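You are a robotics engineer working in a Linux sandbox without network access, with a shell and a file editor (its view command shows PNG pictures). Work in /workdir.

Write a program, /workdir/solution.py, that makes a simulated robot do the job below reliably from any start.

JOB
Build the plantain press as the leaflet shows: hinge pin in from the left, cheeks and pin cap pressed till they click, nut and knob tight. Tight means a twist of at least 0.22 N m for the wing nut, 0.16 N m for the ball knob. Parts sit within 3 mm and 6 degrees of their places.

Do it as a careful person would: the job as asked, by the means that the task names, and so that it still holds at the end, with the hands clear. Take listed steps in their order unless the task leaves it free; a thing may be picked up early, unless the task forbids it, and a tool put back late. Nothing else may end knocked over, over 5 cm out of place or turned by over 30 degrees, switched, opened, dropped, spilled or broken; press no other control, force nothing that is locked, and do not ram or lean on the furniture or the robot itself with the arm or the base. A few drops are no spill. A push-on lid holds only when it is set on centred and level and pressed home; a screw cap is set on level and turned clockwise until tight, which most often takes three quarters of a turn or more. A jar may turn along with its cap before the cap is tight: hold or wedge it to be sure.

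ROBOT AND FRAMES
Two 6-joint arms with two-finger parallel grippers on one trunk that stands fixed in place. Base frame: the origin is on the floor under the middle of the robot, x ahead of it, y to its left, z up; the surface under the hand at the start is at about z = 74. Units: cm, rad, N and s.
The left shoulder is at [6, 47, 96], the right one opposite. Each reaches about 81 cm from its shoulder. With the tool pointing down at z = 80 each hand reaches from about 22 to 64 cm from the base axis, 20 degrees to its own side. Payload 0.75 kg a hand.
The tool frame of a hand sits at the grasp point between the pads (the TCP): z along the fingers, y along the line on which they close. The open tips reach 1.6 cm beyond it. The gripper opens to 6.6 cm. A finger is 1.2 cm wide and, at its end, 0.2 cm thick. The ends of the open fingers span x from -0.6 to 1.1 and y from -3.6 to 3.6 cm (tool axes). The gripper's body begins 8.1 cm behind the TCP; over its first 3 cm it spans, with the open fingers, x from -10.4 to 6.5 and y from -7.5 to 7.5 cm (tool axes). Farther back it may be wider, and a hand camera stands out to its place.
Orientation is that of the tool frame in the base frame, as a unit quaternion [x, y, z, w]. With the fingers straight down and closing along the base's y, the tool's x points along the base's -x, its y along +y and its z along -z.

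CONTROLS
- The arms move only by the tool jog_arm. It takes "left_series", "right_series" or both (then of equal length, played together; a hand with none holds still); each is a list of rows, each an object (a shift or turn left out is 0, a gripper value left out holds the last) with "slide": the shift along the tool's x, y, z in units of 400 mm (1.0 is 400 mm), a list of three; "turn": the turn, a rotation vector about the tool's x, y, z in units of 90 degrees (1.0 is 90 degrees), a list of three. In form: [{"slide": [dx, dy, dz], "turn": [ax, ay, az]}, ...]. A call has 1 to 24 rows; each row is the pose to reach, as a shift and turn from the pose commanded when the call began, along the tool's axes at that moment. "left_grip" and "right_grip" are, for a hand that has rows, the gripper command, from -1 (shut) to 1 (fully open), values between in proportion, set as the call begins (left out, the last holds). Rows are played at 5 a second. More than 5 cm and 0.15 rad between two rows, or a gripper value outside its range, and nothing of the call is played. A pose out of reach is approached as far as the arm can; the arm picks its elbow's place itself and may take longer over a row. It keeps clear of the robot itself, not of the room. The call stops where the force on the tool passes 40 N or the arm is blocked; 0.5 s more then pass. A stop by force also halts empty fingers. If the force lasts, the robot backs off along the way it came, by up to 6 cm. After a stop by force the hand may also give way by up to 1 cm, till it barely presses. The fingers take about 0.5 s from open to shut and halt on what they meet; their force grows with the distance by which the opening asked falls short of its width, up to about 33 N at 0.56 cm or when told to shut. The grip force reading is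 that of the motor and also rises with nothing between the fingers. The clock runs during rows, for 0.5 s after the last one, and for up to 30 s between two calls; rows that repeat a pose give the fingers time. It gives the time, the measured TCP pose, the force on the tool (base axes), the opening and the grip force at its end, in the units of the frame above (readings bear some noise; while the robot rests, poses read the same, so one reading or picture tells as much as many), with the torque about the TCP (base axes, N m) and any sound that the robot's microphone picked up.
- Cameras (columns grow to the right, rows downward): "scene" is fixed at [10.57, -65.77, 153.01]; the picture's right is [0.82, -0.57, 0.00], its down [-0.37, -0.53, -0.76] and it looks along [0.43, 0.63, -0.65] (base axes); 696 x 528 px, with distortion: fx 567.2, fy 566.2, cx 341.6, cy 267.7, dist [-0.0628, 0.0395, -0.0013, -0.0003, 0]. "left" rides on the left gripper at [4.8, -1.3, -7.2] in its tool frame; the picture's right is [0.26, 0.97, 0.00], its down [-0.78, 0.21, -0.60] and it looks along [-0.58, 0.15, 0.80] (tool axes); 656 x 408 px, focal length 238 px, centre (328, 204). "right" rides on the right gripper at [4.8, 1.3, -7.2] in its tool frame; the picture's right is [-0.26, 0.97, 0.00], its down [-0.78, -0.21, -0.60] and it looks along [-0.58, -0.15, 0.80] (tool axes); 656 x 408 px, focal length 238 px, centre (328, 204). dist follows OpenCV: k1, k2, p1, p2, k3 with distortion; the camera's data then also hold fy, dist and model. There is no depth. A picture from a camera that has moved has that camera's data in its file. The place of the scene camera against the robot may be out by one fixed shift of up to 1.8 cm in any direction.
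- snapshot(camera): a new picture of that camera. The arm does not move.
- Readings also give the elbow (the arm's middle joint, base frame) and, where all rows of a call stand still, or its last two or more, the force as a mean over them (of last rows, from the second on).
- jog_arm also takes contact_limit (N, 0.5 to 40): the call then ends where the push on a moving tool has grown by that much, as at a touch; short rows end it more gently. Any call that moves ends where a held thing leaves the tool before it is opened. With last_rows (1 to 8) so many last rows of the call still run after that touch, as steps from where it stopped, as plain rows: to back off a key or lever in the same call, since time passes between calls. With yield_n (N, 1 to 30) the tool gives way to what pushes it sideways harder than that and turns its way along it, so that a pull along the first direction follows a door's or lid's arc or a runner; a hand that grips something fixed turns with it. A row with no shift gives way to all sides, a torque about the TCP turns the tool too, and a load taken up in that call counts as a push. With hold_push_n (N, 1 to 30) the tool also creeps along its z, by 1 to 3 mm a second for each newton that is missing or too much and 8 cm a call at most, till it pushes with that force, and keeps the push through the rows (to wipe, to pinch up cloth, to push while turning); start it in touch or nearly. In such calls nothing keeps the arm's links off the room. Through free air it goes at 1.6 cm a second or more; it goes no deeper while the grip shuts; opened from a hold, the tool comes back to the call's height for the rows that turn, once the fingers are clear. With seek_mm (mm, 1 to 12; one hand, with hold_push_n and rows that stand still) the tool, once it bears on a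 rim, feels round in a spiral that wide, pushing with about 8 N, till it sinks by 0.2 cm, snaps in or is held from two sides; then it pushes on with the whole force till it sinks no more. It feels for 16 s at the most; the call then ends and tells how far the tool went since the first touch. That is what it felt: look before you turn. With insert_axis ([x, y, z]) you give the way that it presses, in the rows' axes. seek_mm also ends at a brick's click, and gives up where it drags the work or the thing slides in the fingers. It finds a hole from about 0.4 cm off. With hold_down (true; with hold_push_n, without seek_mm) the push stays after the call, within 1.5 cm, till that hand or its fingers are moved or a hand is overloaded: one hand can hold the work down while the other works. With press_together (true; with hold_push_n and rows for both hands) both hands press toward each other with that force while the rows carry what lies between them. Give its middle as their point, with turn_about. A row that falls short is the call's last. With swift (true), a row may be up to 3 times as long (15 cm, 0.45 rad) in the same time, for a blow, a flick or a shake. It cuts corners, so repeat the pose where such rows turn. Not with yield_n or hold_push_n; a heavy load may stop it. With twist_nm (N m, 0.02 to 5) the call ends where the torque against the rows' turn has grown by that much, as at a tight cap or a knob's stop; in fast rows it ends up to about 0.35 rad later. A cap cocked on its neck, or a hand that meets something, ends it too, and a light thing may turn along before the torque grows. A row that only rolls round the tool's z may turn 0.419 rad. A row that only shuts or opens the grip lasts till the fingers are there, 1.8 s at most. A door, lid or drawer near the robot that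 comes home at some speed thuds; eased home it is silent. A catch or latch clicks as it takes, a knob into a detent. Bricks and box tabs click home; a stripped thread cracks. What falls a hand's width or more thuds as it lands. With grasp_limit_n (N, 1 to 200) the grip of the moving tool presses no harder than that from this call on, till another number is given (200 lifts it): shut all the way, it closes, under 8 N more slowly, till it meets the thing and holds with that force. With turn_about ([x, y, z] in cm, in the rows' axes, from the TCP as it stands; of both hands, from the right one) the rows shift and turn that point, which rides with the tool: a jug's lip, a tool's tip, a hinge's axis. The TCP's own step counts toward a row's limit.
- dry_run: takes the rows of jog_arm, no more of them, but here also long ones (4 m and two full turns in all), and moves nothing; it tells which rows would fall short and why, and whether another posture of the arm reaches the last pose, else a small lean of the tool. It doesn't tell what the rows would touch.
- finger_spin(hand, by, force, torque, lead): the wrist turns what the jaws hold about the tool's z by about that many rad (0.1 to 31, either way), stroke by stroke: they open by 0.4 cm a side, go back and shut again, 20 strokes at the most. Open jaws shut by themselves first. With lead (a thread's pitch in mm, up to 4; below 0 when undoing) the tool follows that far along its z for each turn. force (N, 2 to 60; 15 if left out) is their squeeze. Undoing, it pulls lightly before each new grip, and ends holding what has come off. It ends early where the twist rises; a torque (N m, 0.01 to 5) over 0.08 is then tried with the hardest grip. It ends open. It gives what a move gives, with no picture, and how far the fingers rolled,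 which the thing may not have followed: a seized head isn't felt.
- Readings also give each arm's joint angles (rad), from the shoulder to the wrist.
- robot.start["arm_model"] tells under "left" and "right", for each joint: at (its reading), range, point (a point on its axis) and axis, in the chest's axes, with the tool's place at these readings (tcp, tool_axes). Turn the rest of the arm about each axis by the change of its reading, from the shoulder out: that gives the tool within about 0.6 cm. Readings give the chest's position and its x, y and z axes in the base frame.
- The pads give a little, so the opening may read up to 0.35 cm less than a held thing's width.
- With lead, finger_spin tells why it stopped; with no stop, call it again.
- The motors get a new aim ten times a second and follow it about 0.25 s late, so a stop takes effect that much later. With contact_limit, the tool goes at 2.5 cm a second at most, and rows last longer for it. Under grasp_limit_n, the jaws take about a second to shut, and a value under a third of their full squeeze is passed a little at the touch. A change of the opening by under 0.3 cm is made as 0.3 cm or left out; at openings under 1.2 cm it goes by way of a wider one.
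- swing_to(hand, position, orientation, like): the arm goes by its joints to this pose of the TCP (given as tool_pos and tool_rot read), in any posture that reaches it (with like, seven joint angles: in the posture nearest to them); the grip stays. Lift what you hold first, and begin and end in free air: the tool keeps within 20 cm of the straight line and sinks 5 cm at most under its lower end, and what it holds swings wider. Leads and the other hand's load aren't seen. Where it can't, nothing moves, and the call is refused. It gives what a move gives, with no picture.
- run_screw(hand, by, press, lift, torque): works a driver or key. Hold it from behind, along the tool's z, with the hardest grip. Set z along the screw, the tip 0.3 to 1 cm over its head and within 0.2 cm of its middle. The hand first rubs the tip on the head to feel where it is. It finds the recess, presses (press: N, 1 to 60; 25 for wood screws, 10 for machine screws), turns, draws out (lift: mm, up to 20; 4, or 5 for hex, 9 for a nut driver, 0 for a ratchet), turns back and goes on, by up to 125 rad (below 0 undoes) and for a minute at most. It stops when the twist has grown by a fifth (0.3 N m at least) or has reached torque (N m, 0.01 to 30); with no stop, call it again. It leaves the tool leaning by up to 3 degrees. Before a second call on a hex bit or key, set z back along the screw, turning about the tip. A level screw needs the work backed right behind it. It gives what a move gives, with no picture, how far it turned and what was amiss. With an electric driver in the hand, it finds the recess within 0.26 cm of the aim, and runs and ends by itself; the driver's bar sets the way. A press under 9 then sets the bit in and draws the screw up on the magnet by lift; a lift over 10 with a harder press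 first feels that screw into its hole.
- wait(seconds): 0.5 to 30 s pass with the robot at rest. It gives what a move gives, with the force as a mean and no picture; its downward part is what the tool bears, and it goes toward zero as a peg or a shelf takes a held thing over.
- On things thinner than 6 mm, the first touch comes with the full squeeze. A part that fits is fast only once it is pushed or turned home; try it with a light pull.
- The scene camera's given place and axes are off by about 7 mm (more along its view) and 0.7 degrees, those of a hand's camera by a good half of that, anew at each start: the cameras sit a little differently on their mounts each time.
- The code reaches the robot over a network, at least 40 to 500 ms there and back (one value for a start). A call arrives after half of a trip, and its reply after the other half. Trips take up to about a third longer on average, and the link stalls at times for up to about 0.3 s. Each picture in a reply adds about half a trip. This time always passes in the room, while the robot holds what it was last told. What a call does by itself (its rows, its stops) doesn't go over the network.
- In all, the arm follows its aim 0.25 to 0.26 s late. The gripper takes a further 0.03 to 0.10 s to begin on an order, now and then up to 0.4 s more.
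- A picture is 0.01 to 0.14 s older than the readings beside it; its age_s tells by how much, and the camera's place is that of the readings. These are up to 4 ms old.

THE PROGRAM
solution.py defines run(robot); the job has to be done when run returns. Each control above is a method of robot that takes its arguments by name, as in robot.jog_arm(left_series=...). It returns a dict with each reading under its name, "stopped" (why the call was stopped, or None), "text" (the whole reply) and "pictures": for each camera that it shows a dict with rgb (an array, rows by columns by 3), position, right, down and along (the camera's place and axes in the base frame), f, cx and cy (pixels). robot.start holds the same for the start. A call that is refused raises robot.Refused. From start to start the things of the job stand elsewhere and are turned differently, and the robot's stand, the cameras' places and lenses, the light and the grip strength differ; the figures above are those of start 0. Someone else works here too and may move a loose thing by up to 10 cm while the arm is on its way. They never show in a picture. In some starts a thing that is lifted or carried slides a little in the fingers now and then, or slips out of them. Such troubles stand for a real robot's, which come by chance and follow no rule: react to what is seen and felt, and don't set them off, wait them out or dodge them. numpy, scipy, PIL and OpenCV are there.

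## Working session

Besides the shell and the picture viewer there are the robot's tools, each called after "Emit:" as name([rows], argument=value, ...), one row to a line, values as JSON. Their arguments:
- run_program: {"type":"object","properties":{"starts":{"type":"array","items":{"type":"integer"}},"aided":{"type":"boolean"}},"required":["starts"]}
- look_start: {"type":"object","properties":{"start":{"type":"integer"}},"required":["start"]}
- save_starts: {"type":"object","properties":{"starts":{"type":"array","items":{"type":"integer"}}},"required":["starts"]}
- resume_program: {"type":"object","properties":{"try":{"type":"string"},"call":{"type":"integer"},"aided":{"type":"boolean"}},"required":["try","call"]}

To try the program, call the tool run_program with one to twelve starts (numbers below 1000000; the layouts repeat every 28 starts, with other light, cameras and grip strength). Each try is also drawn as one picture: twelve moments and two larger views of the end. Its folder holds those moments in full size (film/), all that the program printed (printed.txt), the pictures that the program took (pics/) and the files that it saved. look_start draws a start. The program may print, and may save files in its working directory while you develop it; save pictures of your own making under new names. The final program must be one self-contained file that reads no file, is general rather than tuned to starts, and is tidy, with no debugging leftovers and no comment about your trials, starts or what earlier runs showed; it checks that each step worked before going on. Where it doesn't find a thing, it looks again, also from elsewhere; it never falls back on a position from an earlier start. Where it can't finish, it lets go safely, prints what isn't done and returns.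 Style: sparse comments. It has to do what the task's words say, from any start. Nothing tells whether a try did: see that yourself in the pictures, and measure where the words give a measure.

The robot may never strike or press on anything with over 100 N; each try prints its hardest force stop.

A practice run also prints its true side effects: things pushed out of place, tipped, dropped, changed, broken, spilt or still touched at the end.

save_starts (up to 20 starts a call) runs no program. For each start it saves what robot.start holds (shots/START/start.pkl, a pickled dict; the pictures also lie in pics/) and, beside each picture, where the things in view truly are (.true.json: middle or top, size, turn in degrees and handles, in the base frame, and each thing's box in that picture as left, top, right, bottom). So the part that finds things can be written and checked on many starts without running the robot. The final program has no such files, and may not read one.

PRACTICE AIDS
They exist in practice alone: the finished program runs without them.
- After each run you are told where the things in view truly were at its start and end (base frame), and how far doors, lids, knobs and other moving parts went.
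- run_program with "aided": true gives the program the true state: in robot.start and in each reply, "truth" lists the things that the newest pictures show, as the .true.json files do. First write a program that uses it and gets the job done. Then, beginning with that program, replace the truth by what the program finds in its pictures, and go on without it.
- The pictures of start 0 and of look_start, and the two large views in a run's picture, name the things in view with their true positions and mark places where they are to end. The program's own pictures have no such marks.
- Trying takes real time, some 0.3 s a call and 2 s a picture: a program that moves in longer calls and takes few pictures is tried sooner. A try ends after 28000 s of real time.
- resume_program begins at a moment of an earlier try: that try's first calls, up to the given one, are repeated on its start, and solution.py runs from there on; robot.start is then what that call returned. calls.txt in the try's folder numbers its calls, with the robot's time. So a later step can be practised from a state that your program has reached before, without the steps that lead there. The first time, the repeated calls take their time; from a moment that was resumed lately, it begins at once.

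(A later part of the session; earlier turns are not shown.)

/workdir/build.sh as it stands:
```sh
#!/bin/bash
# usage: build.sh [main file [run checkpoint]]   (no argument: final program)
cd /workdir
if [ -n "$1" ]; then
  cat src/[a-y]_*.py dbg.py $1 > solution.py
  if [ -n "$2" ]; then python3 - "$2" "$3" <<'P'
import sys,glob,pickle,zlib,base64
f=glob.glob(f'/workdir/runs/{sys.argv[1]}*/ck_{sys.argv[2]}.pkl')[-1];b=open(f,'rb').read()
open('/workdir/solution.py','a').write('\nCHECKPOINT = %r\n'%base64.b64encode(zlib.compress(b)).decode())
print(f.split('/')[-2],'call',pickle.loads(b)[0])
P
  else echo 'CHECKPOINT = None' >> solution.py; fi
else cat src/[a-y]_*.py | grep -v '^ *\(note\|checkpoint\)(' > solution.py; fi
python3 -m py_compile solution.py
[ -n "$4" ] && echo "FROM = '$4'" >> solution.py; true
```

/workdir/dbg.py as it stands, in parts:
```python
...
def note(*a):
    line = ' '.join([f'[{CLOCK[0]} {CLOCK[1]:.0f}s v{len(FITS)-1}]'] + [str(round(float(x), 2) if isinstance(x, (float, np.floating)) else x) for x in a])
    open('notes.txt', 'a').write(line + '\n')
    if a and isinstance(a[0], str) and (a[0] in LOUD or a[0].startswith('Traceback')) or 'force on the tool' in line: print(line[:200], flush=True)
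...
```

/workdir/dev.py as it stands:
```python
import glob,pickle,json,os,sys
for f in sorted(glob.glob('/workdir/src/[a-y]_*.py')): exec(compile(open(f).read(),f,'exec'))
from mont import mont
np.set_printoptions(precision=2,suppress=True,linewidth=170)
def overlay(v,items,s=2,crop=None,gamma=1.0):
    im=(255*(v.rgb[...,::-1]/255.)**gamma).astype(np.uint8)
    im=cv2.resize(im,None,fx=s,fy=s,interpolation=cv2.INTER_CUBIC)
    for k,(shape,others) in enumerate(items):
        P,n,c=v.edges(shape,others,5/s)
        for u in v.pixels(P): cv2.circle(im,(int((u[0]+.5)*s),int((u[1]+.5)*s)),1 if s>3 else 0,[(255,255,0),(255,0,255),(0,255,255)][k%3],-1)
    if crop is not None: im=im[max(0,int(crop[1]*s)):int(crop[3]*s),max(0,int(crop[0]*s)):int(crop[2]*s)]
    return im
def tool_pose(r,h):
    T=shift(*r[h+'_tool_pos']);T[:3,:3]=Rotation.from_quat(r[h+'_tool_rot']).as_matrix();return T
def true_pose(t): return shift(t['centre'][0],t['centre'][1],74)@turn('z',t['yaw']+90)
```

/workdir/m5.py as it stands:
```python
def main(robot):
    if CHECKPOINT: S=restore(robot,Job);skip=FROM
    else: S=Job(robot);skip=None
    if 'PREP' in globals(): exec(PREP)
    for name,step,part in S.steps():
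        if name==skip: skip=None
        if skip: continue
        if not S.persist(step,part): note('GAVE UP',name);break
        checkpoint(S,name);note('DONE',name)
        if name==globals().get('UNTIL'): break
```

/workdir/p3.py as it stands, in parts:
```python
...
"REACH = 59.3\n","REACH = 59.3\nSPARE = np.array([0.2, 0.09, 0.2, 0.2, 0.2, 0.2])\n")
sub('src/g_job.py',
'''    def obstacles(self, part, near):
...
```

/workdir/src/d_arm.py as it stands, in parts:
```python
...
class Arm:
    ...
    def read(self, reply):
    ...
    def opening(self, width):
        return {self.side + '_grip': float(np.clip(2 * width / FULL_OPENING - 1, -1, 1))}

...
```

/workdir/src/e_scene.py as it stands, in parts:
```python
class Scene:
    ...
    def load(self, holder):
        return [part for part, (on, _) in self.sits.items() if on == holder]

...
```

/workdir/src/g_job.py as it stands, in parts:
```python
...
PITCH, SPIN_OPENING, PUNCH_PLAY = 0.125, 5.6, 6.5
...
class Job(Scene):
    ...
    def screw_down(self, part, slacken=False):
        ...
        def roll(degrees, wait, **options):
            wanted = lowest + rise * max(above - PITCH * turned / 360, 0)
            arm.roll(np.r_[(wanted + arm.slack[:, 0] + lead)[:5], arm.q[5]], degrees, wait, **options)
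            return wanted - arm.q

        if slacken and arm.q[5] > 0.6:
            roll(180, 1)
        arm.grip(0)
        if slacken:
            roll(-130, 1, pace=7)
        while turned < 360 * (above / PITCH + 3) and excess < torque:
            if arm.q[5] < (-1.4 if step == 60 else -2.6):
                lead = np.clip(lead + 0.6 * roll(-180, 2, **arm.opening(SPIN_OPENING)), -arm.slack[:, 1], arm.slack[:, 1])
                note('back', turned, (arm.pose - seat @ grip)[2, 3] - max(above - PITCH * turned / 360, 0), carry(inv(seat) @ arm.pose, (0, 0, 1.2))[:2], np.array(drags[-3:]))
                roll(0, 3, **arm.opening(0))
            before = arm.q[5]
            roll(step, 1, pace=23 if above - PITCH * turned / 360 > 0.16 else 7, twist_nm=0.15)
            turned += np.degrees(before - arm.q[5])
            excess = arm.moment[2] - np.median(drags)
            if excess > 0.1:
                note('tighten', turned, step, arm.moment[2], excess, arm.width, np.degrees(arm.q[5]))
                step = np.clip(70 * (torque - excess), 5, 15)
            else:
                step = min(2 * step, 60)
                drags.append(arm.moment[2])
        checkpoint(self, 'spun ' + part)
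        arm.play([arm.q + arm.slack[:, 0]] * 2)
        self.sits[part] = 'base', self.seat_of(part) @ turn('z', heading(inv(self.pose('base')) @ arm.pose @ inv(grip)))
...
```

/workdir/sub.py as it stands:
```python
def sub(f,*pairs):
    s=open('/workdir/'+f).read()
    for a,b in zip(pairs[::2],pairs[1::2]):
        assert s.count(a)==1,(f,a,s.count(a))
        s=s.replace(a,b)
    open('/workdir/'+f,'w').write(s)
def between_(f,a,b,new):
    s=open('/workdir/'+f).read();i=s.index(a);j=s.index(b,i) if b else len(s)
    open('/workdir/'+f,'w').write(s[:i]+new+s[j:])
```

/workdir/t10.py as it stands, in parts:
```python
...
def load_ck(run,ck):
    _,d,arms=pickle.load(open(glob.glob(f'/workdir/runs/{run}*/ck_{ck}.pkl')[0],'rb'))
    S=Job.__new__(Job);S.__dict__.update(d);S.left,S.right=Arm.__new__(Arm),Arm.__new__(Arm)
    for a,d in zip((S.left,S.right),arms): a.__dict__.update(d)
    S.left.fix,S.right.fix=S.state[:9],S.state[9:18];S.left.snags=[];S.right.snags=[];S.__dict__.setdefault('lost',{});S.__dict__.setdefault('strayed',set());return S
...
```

```bash
cd /workdir && cat > r3.py <<'E'
exec(open('/workdir/t10.py').read().split("if __name__")[0])
np.set_printoptions(precision=2,suppress=True,linewidth=170)
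run,ck,a,b=sys.argv[1],sys.argv[2],int(sys.argv[3]),int(sys.argv[4])
S=load_ck(run,ck);arm=S.left;L=pickle.load(open(glob.glob(f'/workdir/runs/{run}*/log.pkl')[0],'rb'))
print([ (l['call']) for l in L if a<=l['call']<=b])
E
python3 r3.py 075 spun_nut 596 614; sed -n 595,616p runs/075_start75/calls.txt | cut -c1-260; grep -h tighten runs/0[67][0-9]*/notes.txt | awk '$9<1.4' | head
```

```text
[596, 597, 598, 614]
595 1118.0 s snapshot
596 1120.6 s jog_arm
597 1122.2 s jog_arm
598 1123.7 s jog_arm
599 1128.5 s jog_arm
600 1132.4 s jog_arm
601 1135.3 s jog_arm
602 1136.8 s jog_arm
603 1138.4 s jog_arm
604 1139.9 s jog_arm
605 1141.9 s jog_arm
606 1143.2 s jog_arm
607 1144.6 s jog_arm
608 1147.3 s jog_arm
609 1148.9 s jog_arm
610 1150.0 s jog_arm
611 1151.6 s jog_arm
612 1152.7 s jog_arm
613 1153.8 s jog_arm
614 1155.0 s jog_arm
615 1156.7 s jog_arm
616 1158.9 s jog_arm
[527 1006s v14] RESULT tightened -7.33 [0.17 0.09 0.09 0.1  0.22 0.34 0.34 0.47 0.42 0.52]
[590 1082s v42] RESULT tightened -8.86 [0.18 0.16 0.13 0.12 0.13 0.26 0.29 0.35 0.32 0.42 0.5  0.57 0.59]
[652 1158s v69] RESULT tightened -7.01 [0.18 0.15 0.15 0.09 0.13 0.26 0.34 0.34 0.47 0.55 0.6  0.59]
[715 1233s v97] RESULT tightened -7.7 [0.21 0.19 0.14 0.08 0.09 0.2  0.29 0.31 0.3  0.51 0.5  0.53 0.58]
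[777 1307s v125] RESULT tightened -8.28 [0.19 0.19 0.13 0.1  0.13 0.25 0.33 0.3  0.45 0.62 0.51 0.52 0.62]
[605 1142s v1] tighten 190.25 30.0 0.45 0.32 0.49 -139.67
[606 1143s v1] tighten 197.77 9.1 0.44 0.31 0.41 -147.18
[607 1145s v1] tighten 206.49 9.8 0.49 0.36 0.54 -155.91
```

```bash
cd /workdir && ls runs/075_start75 runs/075_start75/film | head -50; head -c 1500 runs/075_start75/calls.txt
```

```text
runs/075_start75:
calls.txt
ck_clearing_the_hands.pkl
ck_spun_nut.pkl
ck_truing_up.pkl
film
film.png
fits.pkl
log.pkl
notes.txt
pics
printed.txt
solution.py

runs/075_start75/film:
00_1104s.png
01_1104s.png
02_1164s.png
03_1164s.png
04_1164s.png
05_1164s.png
06_1226s.png
07_1226s.png
08_1226s.png
09_1226s.png
10_1245s.png
11_1245s.png
1 0.9 s swing_to
2 4.5 s jog_arm
3 6.0 s jog_arm
4 6.2 s snapshot
5 8.6 s jog_arm
6 8.9 s snapshot
7 10.7 s jog_arm
8 11.7 s swing_to
9 14.8 s jog_arm
10 16.4 s jog_arm
11 16.6 s snapshot
12 19.1 s jog_arm
13 19.4 s snapshot
14 21.0 s jog_arm
15 23.7 s jog_arm
16 24.0 s snapshot
17 28.0 s jog_arm
18 30.8 s jog_arm
19 31.0 s snapshot
20 33.1 s jog_arm
21 33.4 s snapshot
22 35.2 s jog_arm
23 39.0 s jog_arm
24 39.3 s snapshot
25 42.8 s jog_arm
26 43.0 s snapshot
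27 47.4 s jog_arm
28 47.6 s snapshot
29 49.6 s jog_arm
30 49.8 s snapshot
31 55.4 s jog_arm
32 55.7 s snapshot
33 61.5 s jog_arm
34 61.7 s snapshot
35 67.4 s jog_arm
36 67.6 s snapshot
37 73.2 s jog_arm
38 73.4 s snapshot
39 79.0 s jog_arm
40 79.3 s snapshot
41 84.9 s jog_arm
42 85.2 s snapshot
43 88.8 s jog_arm
44 89.1 s snapshot
45 91.0 s jog_arm
46 94.4 s jog_arm
47 97.8 s jog_arm
48 98.0 s snapshot
49 100.5 s jog_arm
50 100.8 s snapshot
51 104.1 s jog_arm
52 106.0 s jog_arm
53 107.6 s jog_arm
54 109.2 s jog_arm
55 110.9 s jog_arm
56 114.5 s jog_arm
57 114.8 s snapshot
58 119.0 s jog_arm
59 122.4 s jog_arm
60 122.6 s snapshot
61 125.6 s jog_arm
62 125.9 s snapshot
63 128.1 s jog_arm
64 128.3 s snapshot
65 130.3 s jog_arm
66 130.5 s snapshot
67 132.9 s jog_arm
68 133.2 s snapshot
69 135.0 s jog_arm
70 137.8 s jog_arm
71 138.0 s snapshot
72 139.8 s jog_arm
73 140.0 s snapshot
74 142.1 s jog_arm
75 143.8 s jog_arm
76 145.7 s jog_arm
77 147.3 s jog_arm
78 149.0 s jog_arm
79 150.6 s jog_arm
80 154.2 s jog_arm
81 157.8 s jo
```

```bash
cd /workdir && python3 - <<'E'
from sub import *
sub('src/g_job.py',
'''            if arm.q[5] < (-1.4 if step == 60 else -2.6):
                lead = np.clip(lead + 0.6 * roll(-180, 2, **arm.opening(SPIN_OPENING)), -arm.slack[:, 1], arm.slack[:, 1])
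''','''            spent = arm.q[5] < (-1.4 if step == 60 else -2.6)
            if spent or arm.width < how.width - 0.5:
                miss = roll(-180 * spent, 3 - spent, **arm.opening(SPIN_OPENING))
                lead = np.clip(lead + 0.6 * miss, -arm.slack[:, 1], arm.slack[:, 1])
''',
'''            excess = arm.moment[2] - np.median(drags)
''','''            excess = (arm.moment[2] - np.median(drags)) * (arm.width > how.width - 0.5)
''')
E
sed -n '/def screw_down/,/def find_lever/p' src/g_job.py; python3 - <<'E'
import numpy as np
spent=np.float64(1)<2
print(-180*spent, 3-spent, [0]*(3-spent))
E
```

```text
    def screw_down(self, part, slacken=False):
        """Spins a part that sits on its stud, half a turn to each grip, and tightens it."""
        arm, how, torque = self.left, HANDLING[part], TORQUES[part]
        self.clear_way(arm)
        grip = shift(z=how.point[2] - 0.1) @ hand(0, 0, 0, how.yaw) @ shift(z=-PINCH[2])
        pose = self.pose('base') @ self.sits[part][1]
        grip = self.best_turn(arm, part, pose, grip, SPIN_OPENING, how.turns)[1] @ grip
        arm.grip(SPIN_OPENING, 1)
        self.travel(arm, shift(z=8) @ pose @ grip)
        for height in (3.5, 0):
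            pose, sits = self.find(arm, part), self.sits[part][1]
            above = max((sits - self.seat_of(part))[2, 3], 0)
            seat = pose @ inv(sits) @ shift(*sits[:3, 3] + above * DOWNWARD) @ turn('z', heading(sits))
            arm.move(shift(z=above + height) @ seat @ grip, pace=0.8)
        arm.settle(shift(z=above) @ seat @ grip, (0, 0, PINCH[2]), DOWNWARD, 0.09)
        note('above', above, dg(inv(seat @ grip) @ arm.pose))
        lowest = arm.joints(seat @ grip, arm.q)
        rise = arm.joints(shift(z=1) @ seat @ grip, lowest) - lowest
        lead, turned, drags, step, excess = 0.6 * np.eye(6)[1] * arm.slack[1, 1], 0, [0.1], 60, 0

        def roll(degrees, wait, **options):
            wanted = lowest + rise * max(above - PITCH * turned / 360, 0)
            arm.roll(np.r_[(wanted + arm.slack[:, 0] + lead)[:5], arm.q[5]], degrees, wait, **options)
            return wanted - arm.q

        if slacken and arm.q[5] > 0.6:
            roll(180, 1)
        arm.grip(0)
        if slacken:
            roll(-130, 1, pace=7)
        while turned < 360 * (above / PITCH + 3) and excess < torque:
            spent = arm.q[5] < (-1.4 if step == 60 else -2.6)
            if spent or arm.width < how.width - 0.5:
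                miss = roll(-180 * spent, 3 - spent, **arm.opening(SPIN_OPENING))
                lead = np.clip(lead + 0.6 * miss, -arm.slack[:, 1], arm.slack[:, 1])
                note('back', turned, (arm.pose - seat @ grip)[2, 3] - max(above - PITCH * turned / 360, 0), carry(inv(seat) @ arm.pose, (0, 0, 1.2))[:2], np.array(drags[-3:]))
                roll(0, 3, **arm.opening(0))
            before = arm.q[5]
            roll(step, 1, pace=23 if above - PITCH * turned / 360 > 0.16 else 7, twist_nm=0.15)
            turned += np.degrees(before - arm.q[5])
            excess = (arm.moment[2] - np.median(drags)) * (arm.width > how.width - 0.5)
            if excess > 0.1:
                note('tighten', turned, step, arm.moment[2], excess, arm.width, np.degrees(arm.q[5]))
                step = np.clip(70 * (torque - excess), 5, 15)
            else:
                step = min(2 * step, 60)
                drags.append(arm.moment[2])
        checkpoint(self, 'spun ' + part)
        arm.play([arm.q + arm.slack[:, 0]] * 2)
        self.sits[part] = 'base', self.seat_of(part) @ turn('z', heading(inv(self.pose('base')) @ arm.pose @ inv(grip)))
        arm.grip(SPIN_OPENING)
        arm.move(shift(z=4.5) @ arm.pose, pace=1.2)
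        self.find_lever()
        self.find(arm, part)
        if excess < torque or (self.sits[part][1] - self.seat_of(part))[2, 3] > 0.25:
            raise Trouble(f'the {part} is not tight')

    def find_lever(self):
-180 2 [0, 0]
```

```bash
cd /workdir && python3 - <<'E'
from sub import *
sub('src/g_job.py',
"        while turned < 360 * (above / PITCH + 3) and excess < torque:\n","        for _ in range(int(6 * above / PITCH) + 36):\n",
"roll(-180 * spent, 3 - spent, **arm.opening(SPIN_OPENING))","roll(-180 if spent else 0, 2, **arm.opening(SPIN_OPENING))",
'''            if excess > 0.1:
                note('tighten', turned, step, arm.moment[2], excess, arm.width, np.degrees(arm.q[5]))
''','''            note('tighten' if excess > 0.1 else 'spin', turned, step, arm.moment[2], excess, arm.width, np.degrees(arm.q[5]))
            if excess >= torque:
                break
            if excess > 0.1:
''',
"lead, turned, drags, step, excess = 0.6 * np.eye(6)[1] * arm.slack[1, 1], 0, [0.1], 60, 0","lead, turned, drags, step = 0.6 * np.eye(6)[1] * arm.slack[1, 1], 0, [0.1], 60")
E
./build.sh m5.py
```

```text
(no output)
```

Emit:
run_program(starts=[80,81,82,83,84,85,86,87,88,89,90,91])

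```text
start 80: the program ran to its end; ended at 1133 s after 720 calls; force stops 0; side effects: none; picture: runs/076_start80/film.png
truly, at the start (base frame, cm): press base middle [58.6, 8.8, 75.2], turned -99.0 degrees; lever stop middle [49.0, 39.7, 77.7], turned -73.0 degrees; cup mould middle [67.3, 32.6, 76.6], turned -73.0 degrees; punch middle [53.4, 28.5, 78.8], turned -73.0 degrees; press lever middle [52.9, -20.8, 78.1], turned -90.0 degrees; hinge pin middle [57.1, 38.8, 76.8], turned 17.0 degrees; thick washer middle [45.2, -12.3, 76.3], turned -90.0 degrees; hinge cheek middle [63.2, 46.5, 79.4], turned -73.0 degrees; hinge cheek middle [64.9, 40.8, 79.4], turned -73.0 degrees; pin cap middle [45.2, -5.8, 76.2], turned 0.0 degrees; wing nut middle [53.3, -7.3, 76.3], turned -90.0 degrees; ball knob middle [60.8, -8.8, 77.7], turned -90.0 degrees; lever board middle [53.2, -13.3, 75.4], turned -90.0 degrees; press board middle [58.4, 36.2, 75.4], turned -73.0 degrees
truly, at the end (base frame, cm): press base middle [35.6, 7.7, 75.2], turned -99.0 degrees; cup mould middle [36.5, 7.4, 77.1], turned -115.0 degrees; punch middle [36.6, 7.5, 80.6], turned -101.0 degrees; press lever middle [34.5, 7.8, 81.8], turned -99.0 degrees; hinge pin middle [43.9, 6.4, 80.9], turned 171.0 degrees; thick washer middle [36.6, 7.5, 82.3], turned -81.0 degrees; hinge cheek middle [44.4, 9.0, 79.0], turned -99.0 degrees; hinge cheek middle [43.6, 3.8, 79.0], turned -99.0 degrees; pin cap middle [43.3, 2.1, 80.9], turned -9.0 degrees; wing nut middle [36.6, 7.5, 83.6], turned 158.0 degrees; ball knob middle [25.0, 9.4, 84.6], turned -57.0 degrees; press board middle [58.2, 36.3, 75.4], turned -73.0 degrees; lever board middle [53.2, -13.4, 75.4], turned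 -90.0 degrees

start 81: the program ran to its end; ended at 1169 s after 656 calls; force stops 0; side effects: none; picture: runs/076_start81/film.png
truly, at the start (base frame, cm): press base middle [58.1, 10.6, 75.2], turned -93.0 degrees; lever stop middle [39.4, 40.2, 77.7], turned -95.0 degrees; cup mould middle [53.8, 26.9, 76.6], turned -95.0 degrees; punch middle [39.3, 28.1, 78.8], turned -95.0 degrees; press lever middle [45.3, -22.7, 78.1], turned -105.0 degrees; hinge pin middle [46.5, 36.4, 76.8], turned -5.0 degrees; thick washer middle [40.1, -12.5, 76.3], turned -105.0 degrees; hinge cheek middle [55.0, 41.3, 79.4], turned -95.0 degrees; hinge cheek middle [54.5, 35.3, 79.4], turned -95.0 degrees; pin cap middle [41.8, -6.3, 76.2], turned -15.0 degrees; wing nut middle [49.1, -9.8, 76.3], turned -105.0 degrees; ball knob middle [56.0, -13.2, 77.7], turned -105.0 degrees; lever board middle [47.6, -15.6, 75.4], turned -105.0 degrees; press board middle [46.8, 33.5, 75.4], turned -95.0 degrees
truly, at the end (base frame, cm): press base middle [37.6, 8.5, 75.2], turned -92.0 degrees; cup mould middle [38.6, 8.4, 77.1], turned -100.0 degrees; punch middle [38.7, 8.4, 80.5], turned 179.0 degrees; press lever middle [36.5, 8.5, 81.8], turned -92.0 degrees; hinge pin middle [46.1, 8.2, 80.9], turned 178.0 degrees; thick washer middle [38.6, 8.4, 82.3], turned -115.0 degrees; hinge cheek middle [46.2, 10.8, 79.0], turned -92.0 degrees; hinge cheek middle [46.0, 5.6, 79.0], turned -92.0 degrees; pin cap middle [45.9, 3.9, 80.9], turned -2.0 degrees; wing nut middle [38.7, 8.4, 83.6], turned 168.0 degrees; ball knob middle [26.9, 8.8, 84.6], turned -51.0 degrees; press board middle [46.8, 33.5, 75.4], turned -95.0 degrees; lever board middle [47.6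, -15.7, 75.4], turned -105.0 degrees

start 82: the program ran to its end; ended at 1100 s after 686 calls; force stops 0; side effects: none; picture: runs/076_start82/film.png
truly, at the start (base frame, cm): press base middle [58.6, 12.1, 75.2], turned -90.0 degrees; lever stop middle [39.4, 40.7, 77.7], turned -86.0 degrees; cup mould middle [55.6, 29.8, 76.6], turned -86.0 degrees; punch middle [41.2, 28.8, 78.8], turned -86.0 degrees; press lever middle [48.6, -20.6, 78.1], turned -66.0 degrees; hinge pin middle [47.0, 38.1, 76.8], turned 4.0 degrees; thick washer middle [38.2, -15.9, 76.3], turned -66.0 degrees; hinge cheek middle [54.6, 44.3, 79.4], turned -86.0 degrees; hinge cheek middle [55.1, 38.3, 79.4], turned -86.0 degrees; pin cap middle [35.5, -10.0, 76.2], turned 24.0 degrees; wing nut middle [43.5, -8.1, 76.3], turned -66.0 degrees; ball knob middle [51.0, -6.5, 77.7], turned -66.0 degrees; lever board middle [45.9, -13.6, 75.4], turned -66.0 degrees; press board middle [47.7, 35.3, 75.4], turned -86.0 degrees
truly, at the end (base frame, cm): press base middle [37.2, 8.8, 75.2], turned -91.0 degrees; cup mould middle [38.2, 8.7, 77.1], turned -95.0 degrees; punch middle [38.3, 8.8, 80.5], turned 178.0 degrees; press lever middle [36.1, 8.8, 81.8], turned -91.0 degrees; hinge pin middle [45.7, 8.8, 80.9], turned -1.0 degrees; thick washer middle [38.3, 8.8, 82.3], turned -71.0 degrees; hinge cheek middle [45.7, 11.4, 79.0], turned -90.0 degrees; hinge cheek middle [45.7, 6.2, 79.0], turned -91.0 degrees; pin cap middle [45.7, 4.4, 80.9], turned 0.0 degrees; wing nut middle [38.3, 8.8, 83.6], turned 160.0 degrees; ball knob middle [26.5, 9.0, 84.6], turned -29.0 degrees; press board middle [47.7, 35.3, 75.4], turned -86.0 degrees; lever board middle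 [45.9, -13.7, 75.4], turned -67.0 degrees

start 83: the program ran to its end; ended at 1161 s after 693 calls; force stops 0; side effects: none; picture: runs/076_start83/film.png
truly, at the start (base frame, cm): press base middle [57.2, 8.3, 75.2], turned -88.0 degrees; lever stop middle [38.5, 40.4, 77.7], turned -102.0 degrees; cup mould middle [51.3, 25.6, 76.6], turned -102.0 degrees; punch middle [37.1, 28.5, 78.8], turned -102.0 degrees; press lever middle [51.0, -23.7, 78.1], turned -104.0 degrees; hinge pin middle [45.2, 35.9, 76.8], turned -12.0 degrees; thick washer middle [45.5, -13.6, 76.3], turned -104.0 degrees; hinge cheek middle [54.2, 39.8, 79.4], turned -102.0 degrees; hinge cheek middle [53.0, 33.9, 79.4], turned -102.0 degrees; pin cap middle [47.0, -7.3, 76.2], turned -13.0 degrees; wing nut middle [54.5, -10.6, 76.3], turned -104.0 degrees; ball knob middle [61.4, -13.9, 77.7], turned -104.0 degrees; press board middle [45.1, 32.9, 75.4], turned -102.0 degrees; lever board middle [53.1, -16.5, 75.4], turned -104.0 degrees
truly, at the end (base frame, cm): press base middle [36.1, 5.9, 75.2], turned -89.0 degrees; lever stop middle [30.6, 5.8, 77.5], turned -149.0 degrees; cup mould middle [37.1, 5.8, 77.1], turned -88.0 degrees; punch middle [37.2, 6.0, 80.5], turned -180.0 degrees; press lever middle [35.1, 5.9, 81.8], turned -89.0 degrees; hinge pin middle [44.6, 6.1, 80.9], turned 1.0 degrees; thick washer middle [37.2, 6.0, 82.3], turned -91.0 degrees; hinge cheek middle [44.6, 8.7, 79.0], turned -89.0 degrees; hinge cheek middle [44.7, 3.5, 79.0], turned -89.0 degrees; pin cap middle [44.7, 1.7, 80.9], turned 1.0 degrees; wing nut middle [37.2, 6.0, 83.6], turned 150.0 degrees; ball knob middle [25.4, 5.7, 84.6], turned -67.0 degrees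; press board middle [44.9, 33.0, 75.4], turned -101.0 degrees; lever board middle [52.9, -16.5, 75.4], turned -104.0 degrees

start 84: the program ran to its end; ended at 1145 s after 693 calls; force stops 0; side effects: none; picture: runs/076_start84/film.png
truly, at the start (base frame, cm): press base middle [58.1, 11.1, 75.2], turned -87.0 degrees; lever stop middle [44.3, 41.8, 77.7], turned -89.0 degrees; cup mould middle [60.1, 30.2, 76.6], turned -89.0 degrees; punch middle [45.6, 29.9, 78.8], turned -89.0 degrees; press lever middle [48.5, -17.2, 78.1], turned -92.0 degrees; hinge pin middle [51.8, 38.9, 76.8], turned 1.0 degrees; thick washer middle [41.1, -8.4, 76.3], turned -92.0 degrees; hinge cheek middle [59.8, 44.7, 79.4], turned -89.0 degrees; hinge cheek middle [59.9, 38.7, 79.4], turned -89.0 degrees; pin cap middle [41.3, -1.9, 76.2], turned -2.0 degrees; wing nut middle [49.3, -3.7, 76.3], turned -92.0 degrees; ball knob middle [56.7, -5.4, 77.7], turned -92.0 degrees; press board middle [52.5, 36.0, 75.4], turned -89.0 degrees; lever board middle [49.1, -9.7, 75.4], turned -92.0 degrees
truly, at the end (base frame, cm): press base middle [35.3, 10.0, 75.2], turned -89.0 degrees; cup mould middle [36.3, 9.9, 77.1], turned -106.0 degrees; punch middle [36.4, 10.1, 80.6], turned -180.0 degrees; press lever middle [34.2, 10.0, 81.8], turned -89.0 degrees; hinge pin middle [43.8, 10.1, 80.9], turned -179.0 degrees; thick washer middle [36.3, 10.1, 82.3], turned -92.0 degrees; hinge cheek middle [43.8, 12.7, 79.0], turned -89.0 degrees; hinge cheek middle [43.8, 7.5, 79.0], turned -89.0 degrees; pin cap middle [43.9, 5.7, 80.9], turned 1.0 degrees; wing nut middle [36.4, 10.1, 83.6], turned 168.0 degrees; ball knob middle [24.6, 9.9, 84.6], turned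 -47.0 degrees; press board middle [52.4, 36.0, 75.4], turned -89.0 degrees; lever board middle [48.9, -9.8, 75.4], turned -92.0 degrees

start 85: the program ran to its end; ended at 2159 s after 1081 calls; force stops 0; side effects: none; picture: runs/076_start85/film.png
truly, at the start (base frame, cm): press base middle [55.8, 9.7, 75.2], turned -88.0 degrees; lever stop middle [45.8, 40.8, 77.7], turned -77.0 degrees; cup mould middle [63.6, 32.6, 76.6], turned -77.0 degrees; punch middle [49.5, 29.3, 78.8], turned -77.0 degrees; press lever middle [53.6, -23.8, 78.1], turned -103.0 degrees; hinge pin middle [53.8, 39.4, 76.8], turned 13.0 degrees; thick washer middle [48.1, -13.8, 76.3], turned -103.0 degrees; hinge cheek middle [60.3, 46.7, 79.4], turned -77.0 degrees; hinge cheek middle [61.7, 40.8, 79.4], turned -77.0 degrees; pin cap middle [49.6, -7.4, 76.2], turned -13.0 degrees; wing nut middle [57.0, -10.7, 76.3], turned -103.0 degrees; ball knob middle [64.0, -13.9, 77.7], turned -103.0 degrees; press board middle [55.0, 36.7, 75.4], turned -77.0 degrees; lever board middle [55.7, -16.6, 75.4], turned -103.0 degrees
truly, at the end (base frame, cm): press base middle [37.2, 0.5, 75.2], turned -54.0 degrees; cup mould middle [38.0, 1.2, 77.1], turned -66.0 degrees; punch middle [38.0, 1.2, 80.6], turned -143.0 degrees; press lever middle [36.3, -0.1, 81.8], turned -53.0 degrees; hinge pin middle [44.0, 5.6, 80.9], turned -144.0 degrees; thick washer middle [38.0, 1.2, 82.3], turned -48.0 degrees; hinge cheek middle [42.5, 7.6, 79.0], turned -54.0 degrees; hinge cheek middle [45.6, 3.5, 79.0], turned -54.0 degrees; pin cap middle [46.6, 2.1, 80.9], turned 36.0 degrees; wing nut middle [38.0, 1.2, 83.6], turned -164.0 degrees; ball knob middle [28.6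, -5.9, 84.6], turned -30.0 degrees; press board middle [54.8, 36.7, 75.4], turned -77.0 degrees; lever board middle [55.5, -16.6, 75.4], turned -103.0 degrees
Trouble: the knob is not tight
Trouble: the knob is not tight
Trouble: the knob is not tight
Trouble: the left hand cannot reach [29. -6. 94.]

start 86: the program ran to its end; ended at 1107 s after 677 calls; force stops 0; side effects: none; picture: runs/076_start86/film.png
truly, at the start (base frame, cm): press base middle [54.3, 10.0, 75.2], turned -97.0 degrees; lever stop middle [51.1, 44.0, 77.7], turned -110.0 degrees; cup mould middle [61.6, 27.4, 76.6], turned -110.0 degrees; punch middle [48.0, 32.3, 78.8], turned -110.0 degrees; press lever middle [58.7, -22.4, 78.1], turned -89.0 degrees; hinge pin middle [57.1, 38.5, 76.8], turned -20.0 degrees; thick washer middle [51.0, -14.0, 76.3], turned -89.0 degrees; hinge cheek middle [66.6, 41.1, 79.4], turned -110.0 degrees; hinge cheek middle [64.5, 35.4, 79.4], turned -110.0 degrees; pin cap middle [50.9, -7.5, 76.2], turned 1.0 degrees; wing nut middle [58.9, -8.9, 76.3], turned -89.0 degrees; ball knob middle [66.4, -10.3, 77.7], turned -89.0 degrees
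truly, at the end (base frame, cm): press base middle [38.5, 6.6, 75.2], turned -98.0 degrees; cup mould middle [39.5, 6.4, 77.1], turned -136.0 degrees; punch middle [39.6, 6.5, 80.6], turned -100.0 degrees; press lever middle [37.5, 6.8, 81.8], turned -99.0 degrees; hinge pin middle [46.9, 5.5, 80.9], turned -8.0 degrees; thick washer middle [39.6, 6.5, 82.3], turned -80.0 degrees; hinge cheek middle [47.3, 8.0, 79.0], turned -98.0 degrees; hinge cheek middle [46.6, 2.9, 79.0], turned -98.0 degrees; pin cap middle [46.3, 1.1, 80.9], turned -8.0 degrees; wing nut middle [39.6, 6.5, 83.6], turned 142.0 degrees; ball knob middle [27.9, 8.3, 84.6], turned -76.0 degrees; press board middle [56.5, 35.7, 75.4], turned -110.0 degrees; lever board middle [58.8, -15.1, 75.4], turned -89.0 degrees

start 87: the program ran to its end; ended at 1406 s after 758 calls; force stops 0; side effects: none; picture: runs/076_start87/film.png
truly, at the start (base frame, cm): press base middle [51.7, 8.9, 75.2], turned -89.0 degrees; lever stop middle [56.1, 37.3, 77.7], turned -72.0 degrees; cup mould middle [74.5, 30.6, 76.6], turned -72.0 degrees; punch middle [60.7, 26.2, 78.8], turned -72.0 degrees; press lever middle [55.4, -22.5, 78.1], turned -69.0 degrees; hinge pin middle [64.1, 36.6, 76.8], turned 18.0 degrees; thick washer middle [45.3, -17.3, 76.3], turned -69.0 degrees; hinge cheek middle [70.1, 44.4, 79.4], turned -72.0 degrees; hinge cheek middle [71.9, 38.7, 79.4], turned -72.0 degrees; pin cap middle [42.9, -11.2, 76.2], turned 21.0 degrees; wing nut middle [51.0, -9.8, 76.3], turned -69.0 degrees; ball knob middle [58.5, -8.5, 77.7], turned -69.0 degrees; lever board middle [53.1, -15.4, 75.4], turned -69.0 degrees
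truly, at the end (base frame, cm): press base middle [36.2, 6.3, 75.2], turned -90.0 degrees; lever stop middle [30.7, 6.2, 77.5], turned -136.0 degrees; cup mould middle [37.1, 6.2, 77.1], turned -129.0 degrees; punch middle [37.2, 6.2, 80.5], turned 179.0 degrees; press lever middle [35.1, 6.2, 81.8], turned -90.0 degrees; hinge pin middle [44.7, 6.2, 80.9], turned 180.0 degrees; thick washer middle [37.2, 6.2, 82.3], turned -52.0 degrees; hinge cheek middle [44.7, 8.8, 79.0], turned 90.0 degrees; hinge cheek middle [44.7, 3.6, 79.0], turned -90.0 degrees; pin cap middle [44.7, 1.8, 80.9], turned 0.0 degrees; wing nut middle [37.3, 6.2, 83.6], turned 152.0 degrees; ball knob middle [25.5, 6.2, 84.6], turned -48.0 degrees; lever board middle [53.0, -15.5, 75.4], turned -69.0 degrees; press board middle [65.1, 34.0, 75.4], turned -72.0 degrees
Trouble: the left cheek is not where it was

start 88: the program ran to its end; ended at 1197 s after 686 calls; force stops 0; side effects: none; picture: runs/076_start88/film.png
truly, at the start (base frame, cm): press base middle [52.0, 10.4, 75.2], turned -97.0 degrees; lever stop middle [47.8, 44.8, 77.7], turned -102.0 degrees; cup mould middle [60.5, 30.0, 76.6], turned -102.0 degrees; punch middle [46.3, 32.9, 78.8], turned -102.0 degrees; press lever middle [53.2, -19.5, 78.1], turned -89.0 degrees; hinge pin middle [54.4, 40.3, 76.8], turned -12.0 degrees; thick washer middle [45.4, -11.2, 76.3], turned -89.0 degrees; hinge cheek middle [63.5, 44.2, 79.4], turned -102.0 degrees; hinge cheek middle [62.2, 38.3, 79.4], turned -102.0 degrees; pin cap middle [45.2, -4.7, 76.2], turned 2.0 degrees; wing nut middle [53.3, -6.0, 76.3], turned -89.0 degrees; ball knob middle [60.8, -7.4, 77.7], turned -89.0 degrees; lever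 board middle [53.4, -12.0, 75.4], turned -89.0 degrees; press board middle [54.4, 37.4, 75.4], turned -102.0 degrees
truly, at the end (base frame, cm): press base middle [36.8, 9.0, 75.2], turned -97.0 degrees; cup mould middle [37.7, 8.7, 77.1], turned -135.0 degrees; punch middle [37.8, 8.8, 80.6], turned -100.0 degrees; press lever middle [35.7, 9.0, 81.8], turned -97.0 degrees; hinge pin middle [45.2, 8.0, 80.9], turned -7.0 degrees; thick washer middle [37.8, 8.8, 82.3], turned -80.0 degrees; hinge cheek middle [45.5, 10.5, 79.0], turned -97.0 degrees; hinge cheek middle [44.9, 5.3, 79.0], turned -97.0 degrees; pin cap middle [44.7, 3.6, 80.9], turned -7.0 degrees; wing nut middle [37.8, 8.8, 83.6], turned 160.0 degrees; ball knob middle [26.1, 10.1, 84.6], turned -55.0 degrees; press board middle [54.2, 37.4, 75.4], turned -101.0 degrees; lever board middle [53.3, -12.1, 75.4], turned -88.0 degrees
Trouble: the lever has left the fingers

start 89: the program ran to its end; ended at 1439 s after 714 calls; force stops 0; side effects: none; picture: runs/076_start89/film.png
truly, at the start (base frame, cm): press base middle [60.1, 11.0, 75.2], turned -93.0 degrees; lever stop middle [50.7, 40.2, 77.7], turned -71.0 degrees; cup mould middle [69.2, 33.7, 76.6], turned -71.0 degrees; punch middle [55.5, 29.1, 78.8], turned -71.0 degrees; press lever middle [53.9, -22.6, 78.1], turned -82.0 degrees; hinge pin middle [58.7, 39.6, 76.8], turned 19.0 degrees; thick washer middle [45.1, -15.2, 76.3], turned -82.0 degrees; hinge cheek middle [64.6, 47.5, 79.4], turned -71.0 degrees; hinge cheek middle [66.5, 41.8, 79.4], turned -71.0 degrees; pin cap middle [44.2, -8.8, 76.2], turned 8.0 degrees; wing nut middle [52.4, -9.1, 76.3], turned -82.0 degrees; ball knob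 middle [60.0, -9.6, 77.7], turned -82.0 degrees; lever board middle [53.2, -15.1, 75.4], turned -82.0 degrees; press board middle [60.2, 37.0, 75.4], turned -71.0 degrees
truly, at the end (base frame, cm): press base middle [37.6, 6.0, 75.2], turned -94.0 degrees; lever stop middle [32.1, 6.4, 77.5], turned -140.0 degrees; cup mould middle [38.6, 5.8, 77.1], turned -82.0 degrees; punch middle [38.6, 5.9, 80.5], turned 175.0 degrees; press lever middle [36.5, 6.1, 81.8], turned -94.0 degrees; hinge pin middle [46.0, 5.5, 80.9], turned 176.0 degrees; thick washer middle [38.7, 5.9, 82.3], turned -83.0 degrees; hinge cheek middle [46.2, 8.1, 79.0], turned -94.0 degrees; hinge cheek middle [45.9, 2.9, 79.0], turned -94.0 degrees; pin cap middle [45.7, 1.1, 80.9], turned -4.0 degrees; wing nut middle [38.6, 5.9, 83.6], turned 166.0 degrees; ball knob middle [26.9, 6.8, 84.6], turned -33.0 degrees; press board middle [59.8, 37.0, 75.4], turned -71.0 degrees; lever board middle [53.1, -15.2, 75.4], turned -82.0 degrees
Trouble: the cup has left the fingers
Trouble: the cup has left the fingers

start 90: the program ran to its end; ended at 1167 s after 692 calls; force stops 0; side effects: none; picture: runs/076_start90/film.png
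truly, at the start (base frame, cm): press base middle [55.7, 11.4, 75.2], turned -96.0 degrees; lever stop middle [42.4, 39.3, 77.7], turned -84.0 degrees; cup mould middle [59.0, 28.9, 76.6], turned -84.0 degrees; punch middle [44.6, 27.4, 78.8], turned -84.0 degrees; press lever middle [51.0, -21.8, 78.1], turned -80.0 degrees; hinge pin middle [50.1, 37.0, 76.8], turned 6.0 degrees; thick washer middle [42.0, -14.8, 76.3], turned -80.0 degrees; hinge cheek middle [57.5, 43.4, 79.4], turned -84.0 degrees; hinge cheek middle [58.2, 37.4, 79.4], turned -84.0 degrees; pin cap middle [40.8, -8.4, 76.2], turned 10.0 degrees; wing nut middle [49.0, -8.5, 76.3], turned -80.0 degrees; ball knob middle [56.6, -8.6, 77.7], turned -80.0 degrees; lever board middle [50.0, -14.4, 75.4], turned -80.0 degrees; press board middle [51.0, 34.1, 75.4], turned -84.0 degrees
truly, at the end (base frame, cm): press base middle [36.2, 6.4, 75.2], turned -95.0 degrees; lever stop middle [30.8, 7.0, 77.5], turned -134.0 degrees; cup mould middle [37.2, 6.2, 77.1], turned -91.0 degrees; punch middle [37.2, 6.4, 80.6], turned 174.0 degrees; press lever middle [35.1, 6.6, 81.8], turned -95.0 degrees; hinge pin middle [44.7, 5.7, 80.9], turned 175.0 degrees; thick washer middle [37.2, 6.4, 82.3], turned -75.0 degrees; hinge cheek middle [44.9, 8.2, 79.0], turned -95.0 degrees; hinge cheek middle [44.5, 3.1, 79.0], turned -95.0 degrees; pin cap middle [44.3, 1.3, 80.9], turned -5.0 degrees; wing nut middle [37.2, 6.4, 83.6], turned 164.0 degrees; ball knob middle [25.5, 7.5, 84.6], turned -34.0 degrees; press board middle [50.9, 34.2, 75.4], turned -84.0 degrees; lever board middle [49.9, -14.4, 75.4], turned -80.0 degrees
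Trouble: the punch is not where it was

start 91: the program ran to its end; ended at 2035 s after 1348 calls; force stops 0; side effects: none; picture: runs/076_start91/film.png
truly, at the start (base frame, cm): press base middle [54.7, 7.5, 75.2], turned -92.0 degrees; lever stop middle [49.1, 35.6, 77.7], turned -74.0 degrees; cup mould middle [67.3, 28.3, 76.6], turned -74.0 degrees; punch middle [53.4, 24.3, 78.8], turned -74.0 degrees; press lever middle [52.4, -23.9, 78.1], turned -106.0 degrees; hinge pin middle [57.1, 34.6, 76.8], turned 16.0 degrees; thick washer middle [47.4, -13.7, 76.3], turned -106.0 degrees; hinge cheek middle [63.3, 42.2, 79.4], turned -74.0 degrees; hinge cheek middle [65.0, 36.5, 79.4], turned -74.0 degrees; pin cap middle [49.1, -7.4, 76.2], turned -15.0 degrees; wing nut middle [56.4, -11.0, 76.3], turned -106.0 degrees; ball knob middle [63.2, -14.5, 77.7], turned -106.0 degrees; press board middle [58.4, 32.0, 75.4], turned -74.0 degrees; lever board middle [54.8, -16.8, 75.4], turned -106.0 degrees
truly, at the end (base frame, cm): press base middle [36.5, 6.7, 75.2], turned -92.0 degrees; lever stop middle [30.9, 6.8, 77.5], turned -111.0 degrees; cup mould middle [37.5, 6.5, 77.1], turned -105.0 degrees; punch middle [37.5, 6.6, 80.5], turned 172.0 degrees; press lever middle [35.4, 6.7, 81.8], turned -92.0 degrees; hinge pin middle [44.9, 6.5, 80.9], turned 178.0 degrees; thick washer middle [37.5, 6.6, 82.3], turned -88.0 degrees; hinge cheek middle [45.0, 9.1, 79.0], turned -93.0 degrees; hinge cheek middle [44.9, 3.9, 79.0], turned -92.0 degrees; pin cap middle [44.8, 2.1, 80.9], turned -2.0 degrees; wing nut middle [37.5, 6.6, 83.6], turned -169.0 degrees; ball knob middle [25.7, 7.0, 84.6], turned -49.0 degrees; lever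 board middle [54.8, -16.8, 75.4], turned -106.0 degrees; press board middle [58.2, 32.0, 75.4], turned -74.0 degrees
Trouble: the punch stays twisted
Trouble: the punch stays twisted
Trouble: the punch stays twisted
Trouble: the punch stays twisted
Trouble: the punch stays twisted
Trouble: the punch stays twisted
[1348 2035s v421] GAVE UP truing up
```

```bash
cd /workdir; sed -n '/checkpoint in knob/,$p' runs/076_start85/notes.txt | grep -v "look base" | cut -c1-170 | awk '!/ spin / || (++n%6==0)' | head -90
```

```text
[526 1029s v138] checkpoint in knob
[531 1044s v139] find knob 1.0 [-0.01  0.97  0.68  0.07 -0.08 19.9 ]
[533 1047s v140] find knob 0.98 [ 0.03  0.98  0.67 -0.06 -0.13 19.93]
[536 1053s v140] above 0.78 [-0.    0.06 -0.87  0.08 -0.11 -0.03]
[540 1061s v140] back 118.92 0.12 [-0.05  0.05] [0.1  0.09 0.07]
[545 1070s v140] back 297.72 0.09 [0.   0.07] [0.15 0.05 0.07]
[547 1074s v140] spin 357.2 60 0.11 0.03 3.5 -0.16
[550 1080s v140] back 476.39 0.07 [-0.    0.02] [0.11 0.11 0.09]
[555 1089s v140] back 655.52 0.05 [-0.01  0.09] [0.12 0.08 0.08]
[557 1093s v140] spin 715.35 60 0.11 0.02 3.5 -0.71
[560 1099s v140] back 834.94 -0.02 [0.01 0.02] [0.11 0.11 0.09]
[565 1109s v140] back 1013.8 -0.02 [-0.03 -0.02] [0.09 0.08 0.12]
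[567 1112s v140] spin 1073.57 60 0.09 0.0 3.5 -1.83
[570 1118s v140] back 1193.12 -0.01 [0.08 0.02] [0.09 0.06 0.06]
[575 1127s v140] back 1372.34 -0.03 [-0.07 -0.03] [0.1  0.07 0.11]
[577 1131s v140] spin 1431.98 60 0.1 0.01 3.5 -2.59
[580 1137s v140] back 1551.45 -0.02 [ 0.07 -0.02] [0.1  0.1  0.09]
[585 1146s v140] back 1730.82 0.02 [-0.14 -0.02] [0.1  0.09 0.12]
[587 1150s v140] spin 1790.7 60 0.08 -0.01 3.54 -4.44
[590 1157s v140] back 1910.05 0.05 [ 0.07 -0.01] [0.08 0.07 0.1 ]
[595 1171s v140] back 2089.69 -0.01 [-0.03  0.04] [0.04 0.14 0.1 ]
[597 1176s v140]  ROBOT jog_arm ['stopped in row 8 (left hand): the torque grew by the amount asked']
[598 1177s v140] spin 2132.43 60 -0.03 -0.12 3.54 10.84
[600 1183s v140] back 2192.35 -0.01 [0.06 0.07] [ 0.1  -0.03 -0.04]
[603 1192s v140] back 2251.82 -0.2 [-3.19  0.7 ] [-0.03 -0.04  0.11]
[606 1198s v140] back 2311.55 -0.21 [-0.15 -0.08] [-0.04  0.11  0.02]
[609 1205s v140] back 2371.21 -0.17 [0.14 0.07] [0.11 0.02 0.07]
[612 1213s v140] back 2430.71 -0.03 [-1.9  0.3] [0.02 0.07 0.05]
[614 1218s v140] spin 2490.18 60 0.06 -0.0 0.0 9.64
[615 1219s v140] back 2490.18 -0.09 [ 0.14 -0.03] [0.07 0.05 0.06]
[618 1225s v140] back 2550.12 -0.06 [ 0.08 -0.02] [0.05 0.06 0.04]
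[621 1233s v140] back 2609.68 -0.04 [-1.99  0.26] [0.06 0.04 0.03]
[624 1239s v140] back 2669.51 -0.04 [ 0.13 -0.16] [0.04 0.03 0.05]
[627 1245s v140] back 2729.01 -0.06 [ 0.2  -0.07] [0.03 0.05 0.06]
[630 1253s v140] back 2788.46 -0.02 [-2.16  0.23] [0.05 0.06 0.07]
[632 1257s v140] spin 2848.12 60 0.1 0.0 0.0 9.06
[633 1259s v140] back 2848.12 -0.03 [ 0.21 -0.12] [0.06 0.07 0.1 ]
[636 1265s v140] back 2907.56 -0.04 [ 0.18 -0.13] [0.07 0.1  0.08]
[639 1272s v140] back 2966.98 0.0 [-2.08  0.23] [0.1  0.08 0.09]
[642 1278s v140] back 3026.69 0.01 [ 0.15 -0.21] [0.08 0.09 0.05]
[645 1284s v140] back 3086.42 0.01 [ 0.1  -0.04] [0.09 0.05 0.04]
[648 1292s v140] back 3146.17 0.06 [-1.9   0.22] [0.05 0.04 0.04]
[650 1296s v140] spin 3205.63 60 0.08 -0.0 0.0 7.59
[651 1298s v140] back 3205.63 0.0 [ 0.2  -0.14] [0.04 0.04 0.08]
[654 1304s v140] back 3265.21 0.03 [ 0.1 -0.1] [0.04 0.08 0.06]
[657 1311s v140] back 3324.99 0.03 [-1.91  0.21] [0.08 0.06 0.03]
[660 1317s v140] back 3384.43 -0.01 [ 0.15 -0.17] [0.06 0.03 0.09]
[663 1323s v140] back 3444.25 -0.04 [ 0.04 -0.07] [0.03 0.09 0.04]
[666 1331s v140] back 3504.22 0.01 [-1.8   0.21] [0.09 0.04 0.04]
[668 1335s v140] spin 3563.78 60 0.1 0.0 0.0 5.62
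[669 1337s v140] back 3563.78 -0.09 [ 0.21 -0.18] [0.04 0.04 0.1 ]
[672 1343s v140] back 3623.5 -0.1 [ 0.14 -0.  ] [0.04 0.1  0.09]
[675 1351s v140] back 3682.93 -0.03 [-1.89  0.19] [0.1  0.09 0.07]
[678 1356s v140] back 3742.58 -0.04 [ 0.04 -0.21] [0.09 0.07 0.1 ]
[681 1362s v140] back 3802.3 -0.06 [ 0.13 -0.17] [0.07 0.1  0.1 ]
[684 1370s v140] back 3862.07 -0.01 [-1.57  0.26] [0.1  0.1  0.08]
[686 1374s v140] spin 3922.04 60 0.05 -0.0 0.0 4.23
[687 1376s v140] back 3922.04 -0.04 [ 0.19 -0.23] [0.1  0.08 0.05]
[690 1384s v140] back 3981.73 -0.06 [ 0.21 -0.07] [0.08 0.05 0.07]
[693 1391s v140] back 4041.64 0.0 [-1.6   0.23] [0.05 0.07 0.04]
[696 1397s v140] back 4101.33 0.0 [ 0.24 -0.18] [0.07 0.04 0.09]
[699 1403s v140] back 4161.18 0.01 [ 0.22 -0.07] [0.04 0.09 0.07]
[702 1411s v140] back 4221.1 0.07 [-1.46  0.2 ] [0.09 0.07 0.07]
[704 1415s v140] spin 4280.64 60 0.06 -0.0 0.0 1.63
[705 1417s v140] back 4280.64 0.04 [ 0.16 -0.21] [0.07 0.07 0.06]
[707 1421s v140] checkpoint spun knob
[713 1436s v141] search base 0.48
[713 1436s v141] find lever 0.66 [ 0.06 -0.31 -0.04  0.04 -0.33  2.1 ]
[714 1436s v142] find knob 1.0 [  0.01  -0.72  -0.1   -0.03  -0.06 -31.94]
[714 1436s v142] TROUBLE the knob is not tight
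[714 1436s v142] checkpoint trouble knob 0
[721 1451s v143] base [36.88  5.83 11.46]
[724 1458s v144] find knob 1.0 [  0.04  -0.74  -0.1   -0.02  -0.03 -31.96]
[726 1461s v145] find knob 1.0 [  0.05  -0.76  -0.08  -0.02  -0.03 -31.98]
[727 1464s v145] above 0.02 [ 0.06 -0.02  0.07  0.19  0.04 -0.13]
[729 1468s v145]  ROBOT jog_arm ['stopped in row 4 (left hand): the torque grew by the amount asked']
[731 1470s v145]  ROBOT jog_arm ['stopped in row 4 (left hand): the torque grew by the amount asked']
[733 1475s v145]  ROBOT jog_arm ['stopped in row 10 (left hand): the held thing left the tool']
[734 1476s v145]  ROBOT swing_to ['stopped (left hand): the held thing left the tool']
[735 1477s v145] back 75.15 -0.13 [-0.17 -0.02] [ 0.01 -0.03 -0.02]
[737 1480s v145]  ROBOT jog_arm ['stopped in row 3 (left hand): the torque grew by the amount asked']
[739 1485s v145] spin 136.35 60 0.45 0.0 2.99 -137.72
[740 1488s v145] back 136.35 -0.13 [-0.21 -0.02] [-0.02  0.08  0.45]
[743 1494s v145] back 195.81 -0.1 [-0.14  0.2 ] [0.08 0.45 0.19]
[745 1498s v145]  ROBOT jog_arm ['stopped in row 8 (left hand): the held thing left the tool']
[747 1500s v145] back 239.47 -0.02 [0.17 0.13] [ 0.45  0.19 -0.06]
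[749 1504s v145]  ROBOT jog_arm ['stopped in row 4 (left hand): the held thing left the tool']
[751 1507s v145] back 258.05 0.04 [ 0.26 -0.05] [ 0.19 -0.06 -0.05]
[753 1510s v145]  ROBOT jog_arm ['stopped in row 4 (left hand): the torque grew by the amount asked']
[755 1514s v145] back 261.06 0.07 [ 0.02 -0.12] [-0.06 -0.05 -0.03]
```

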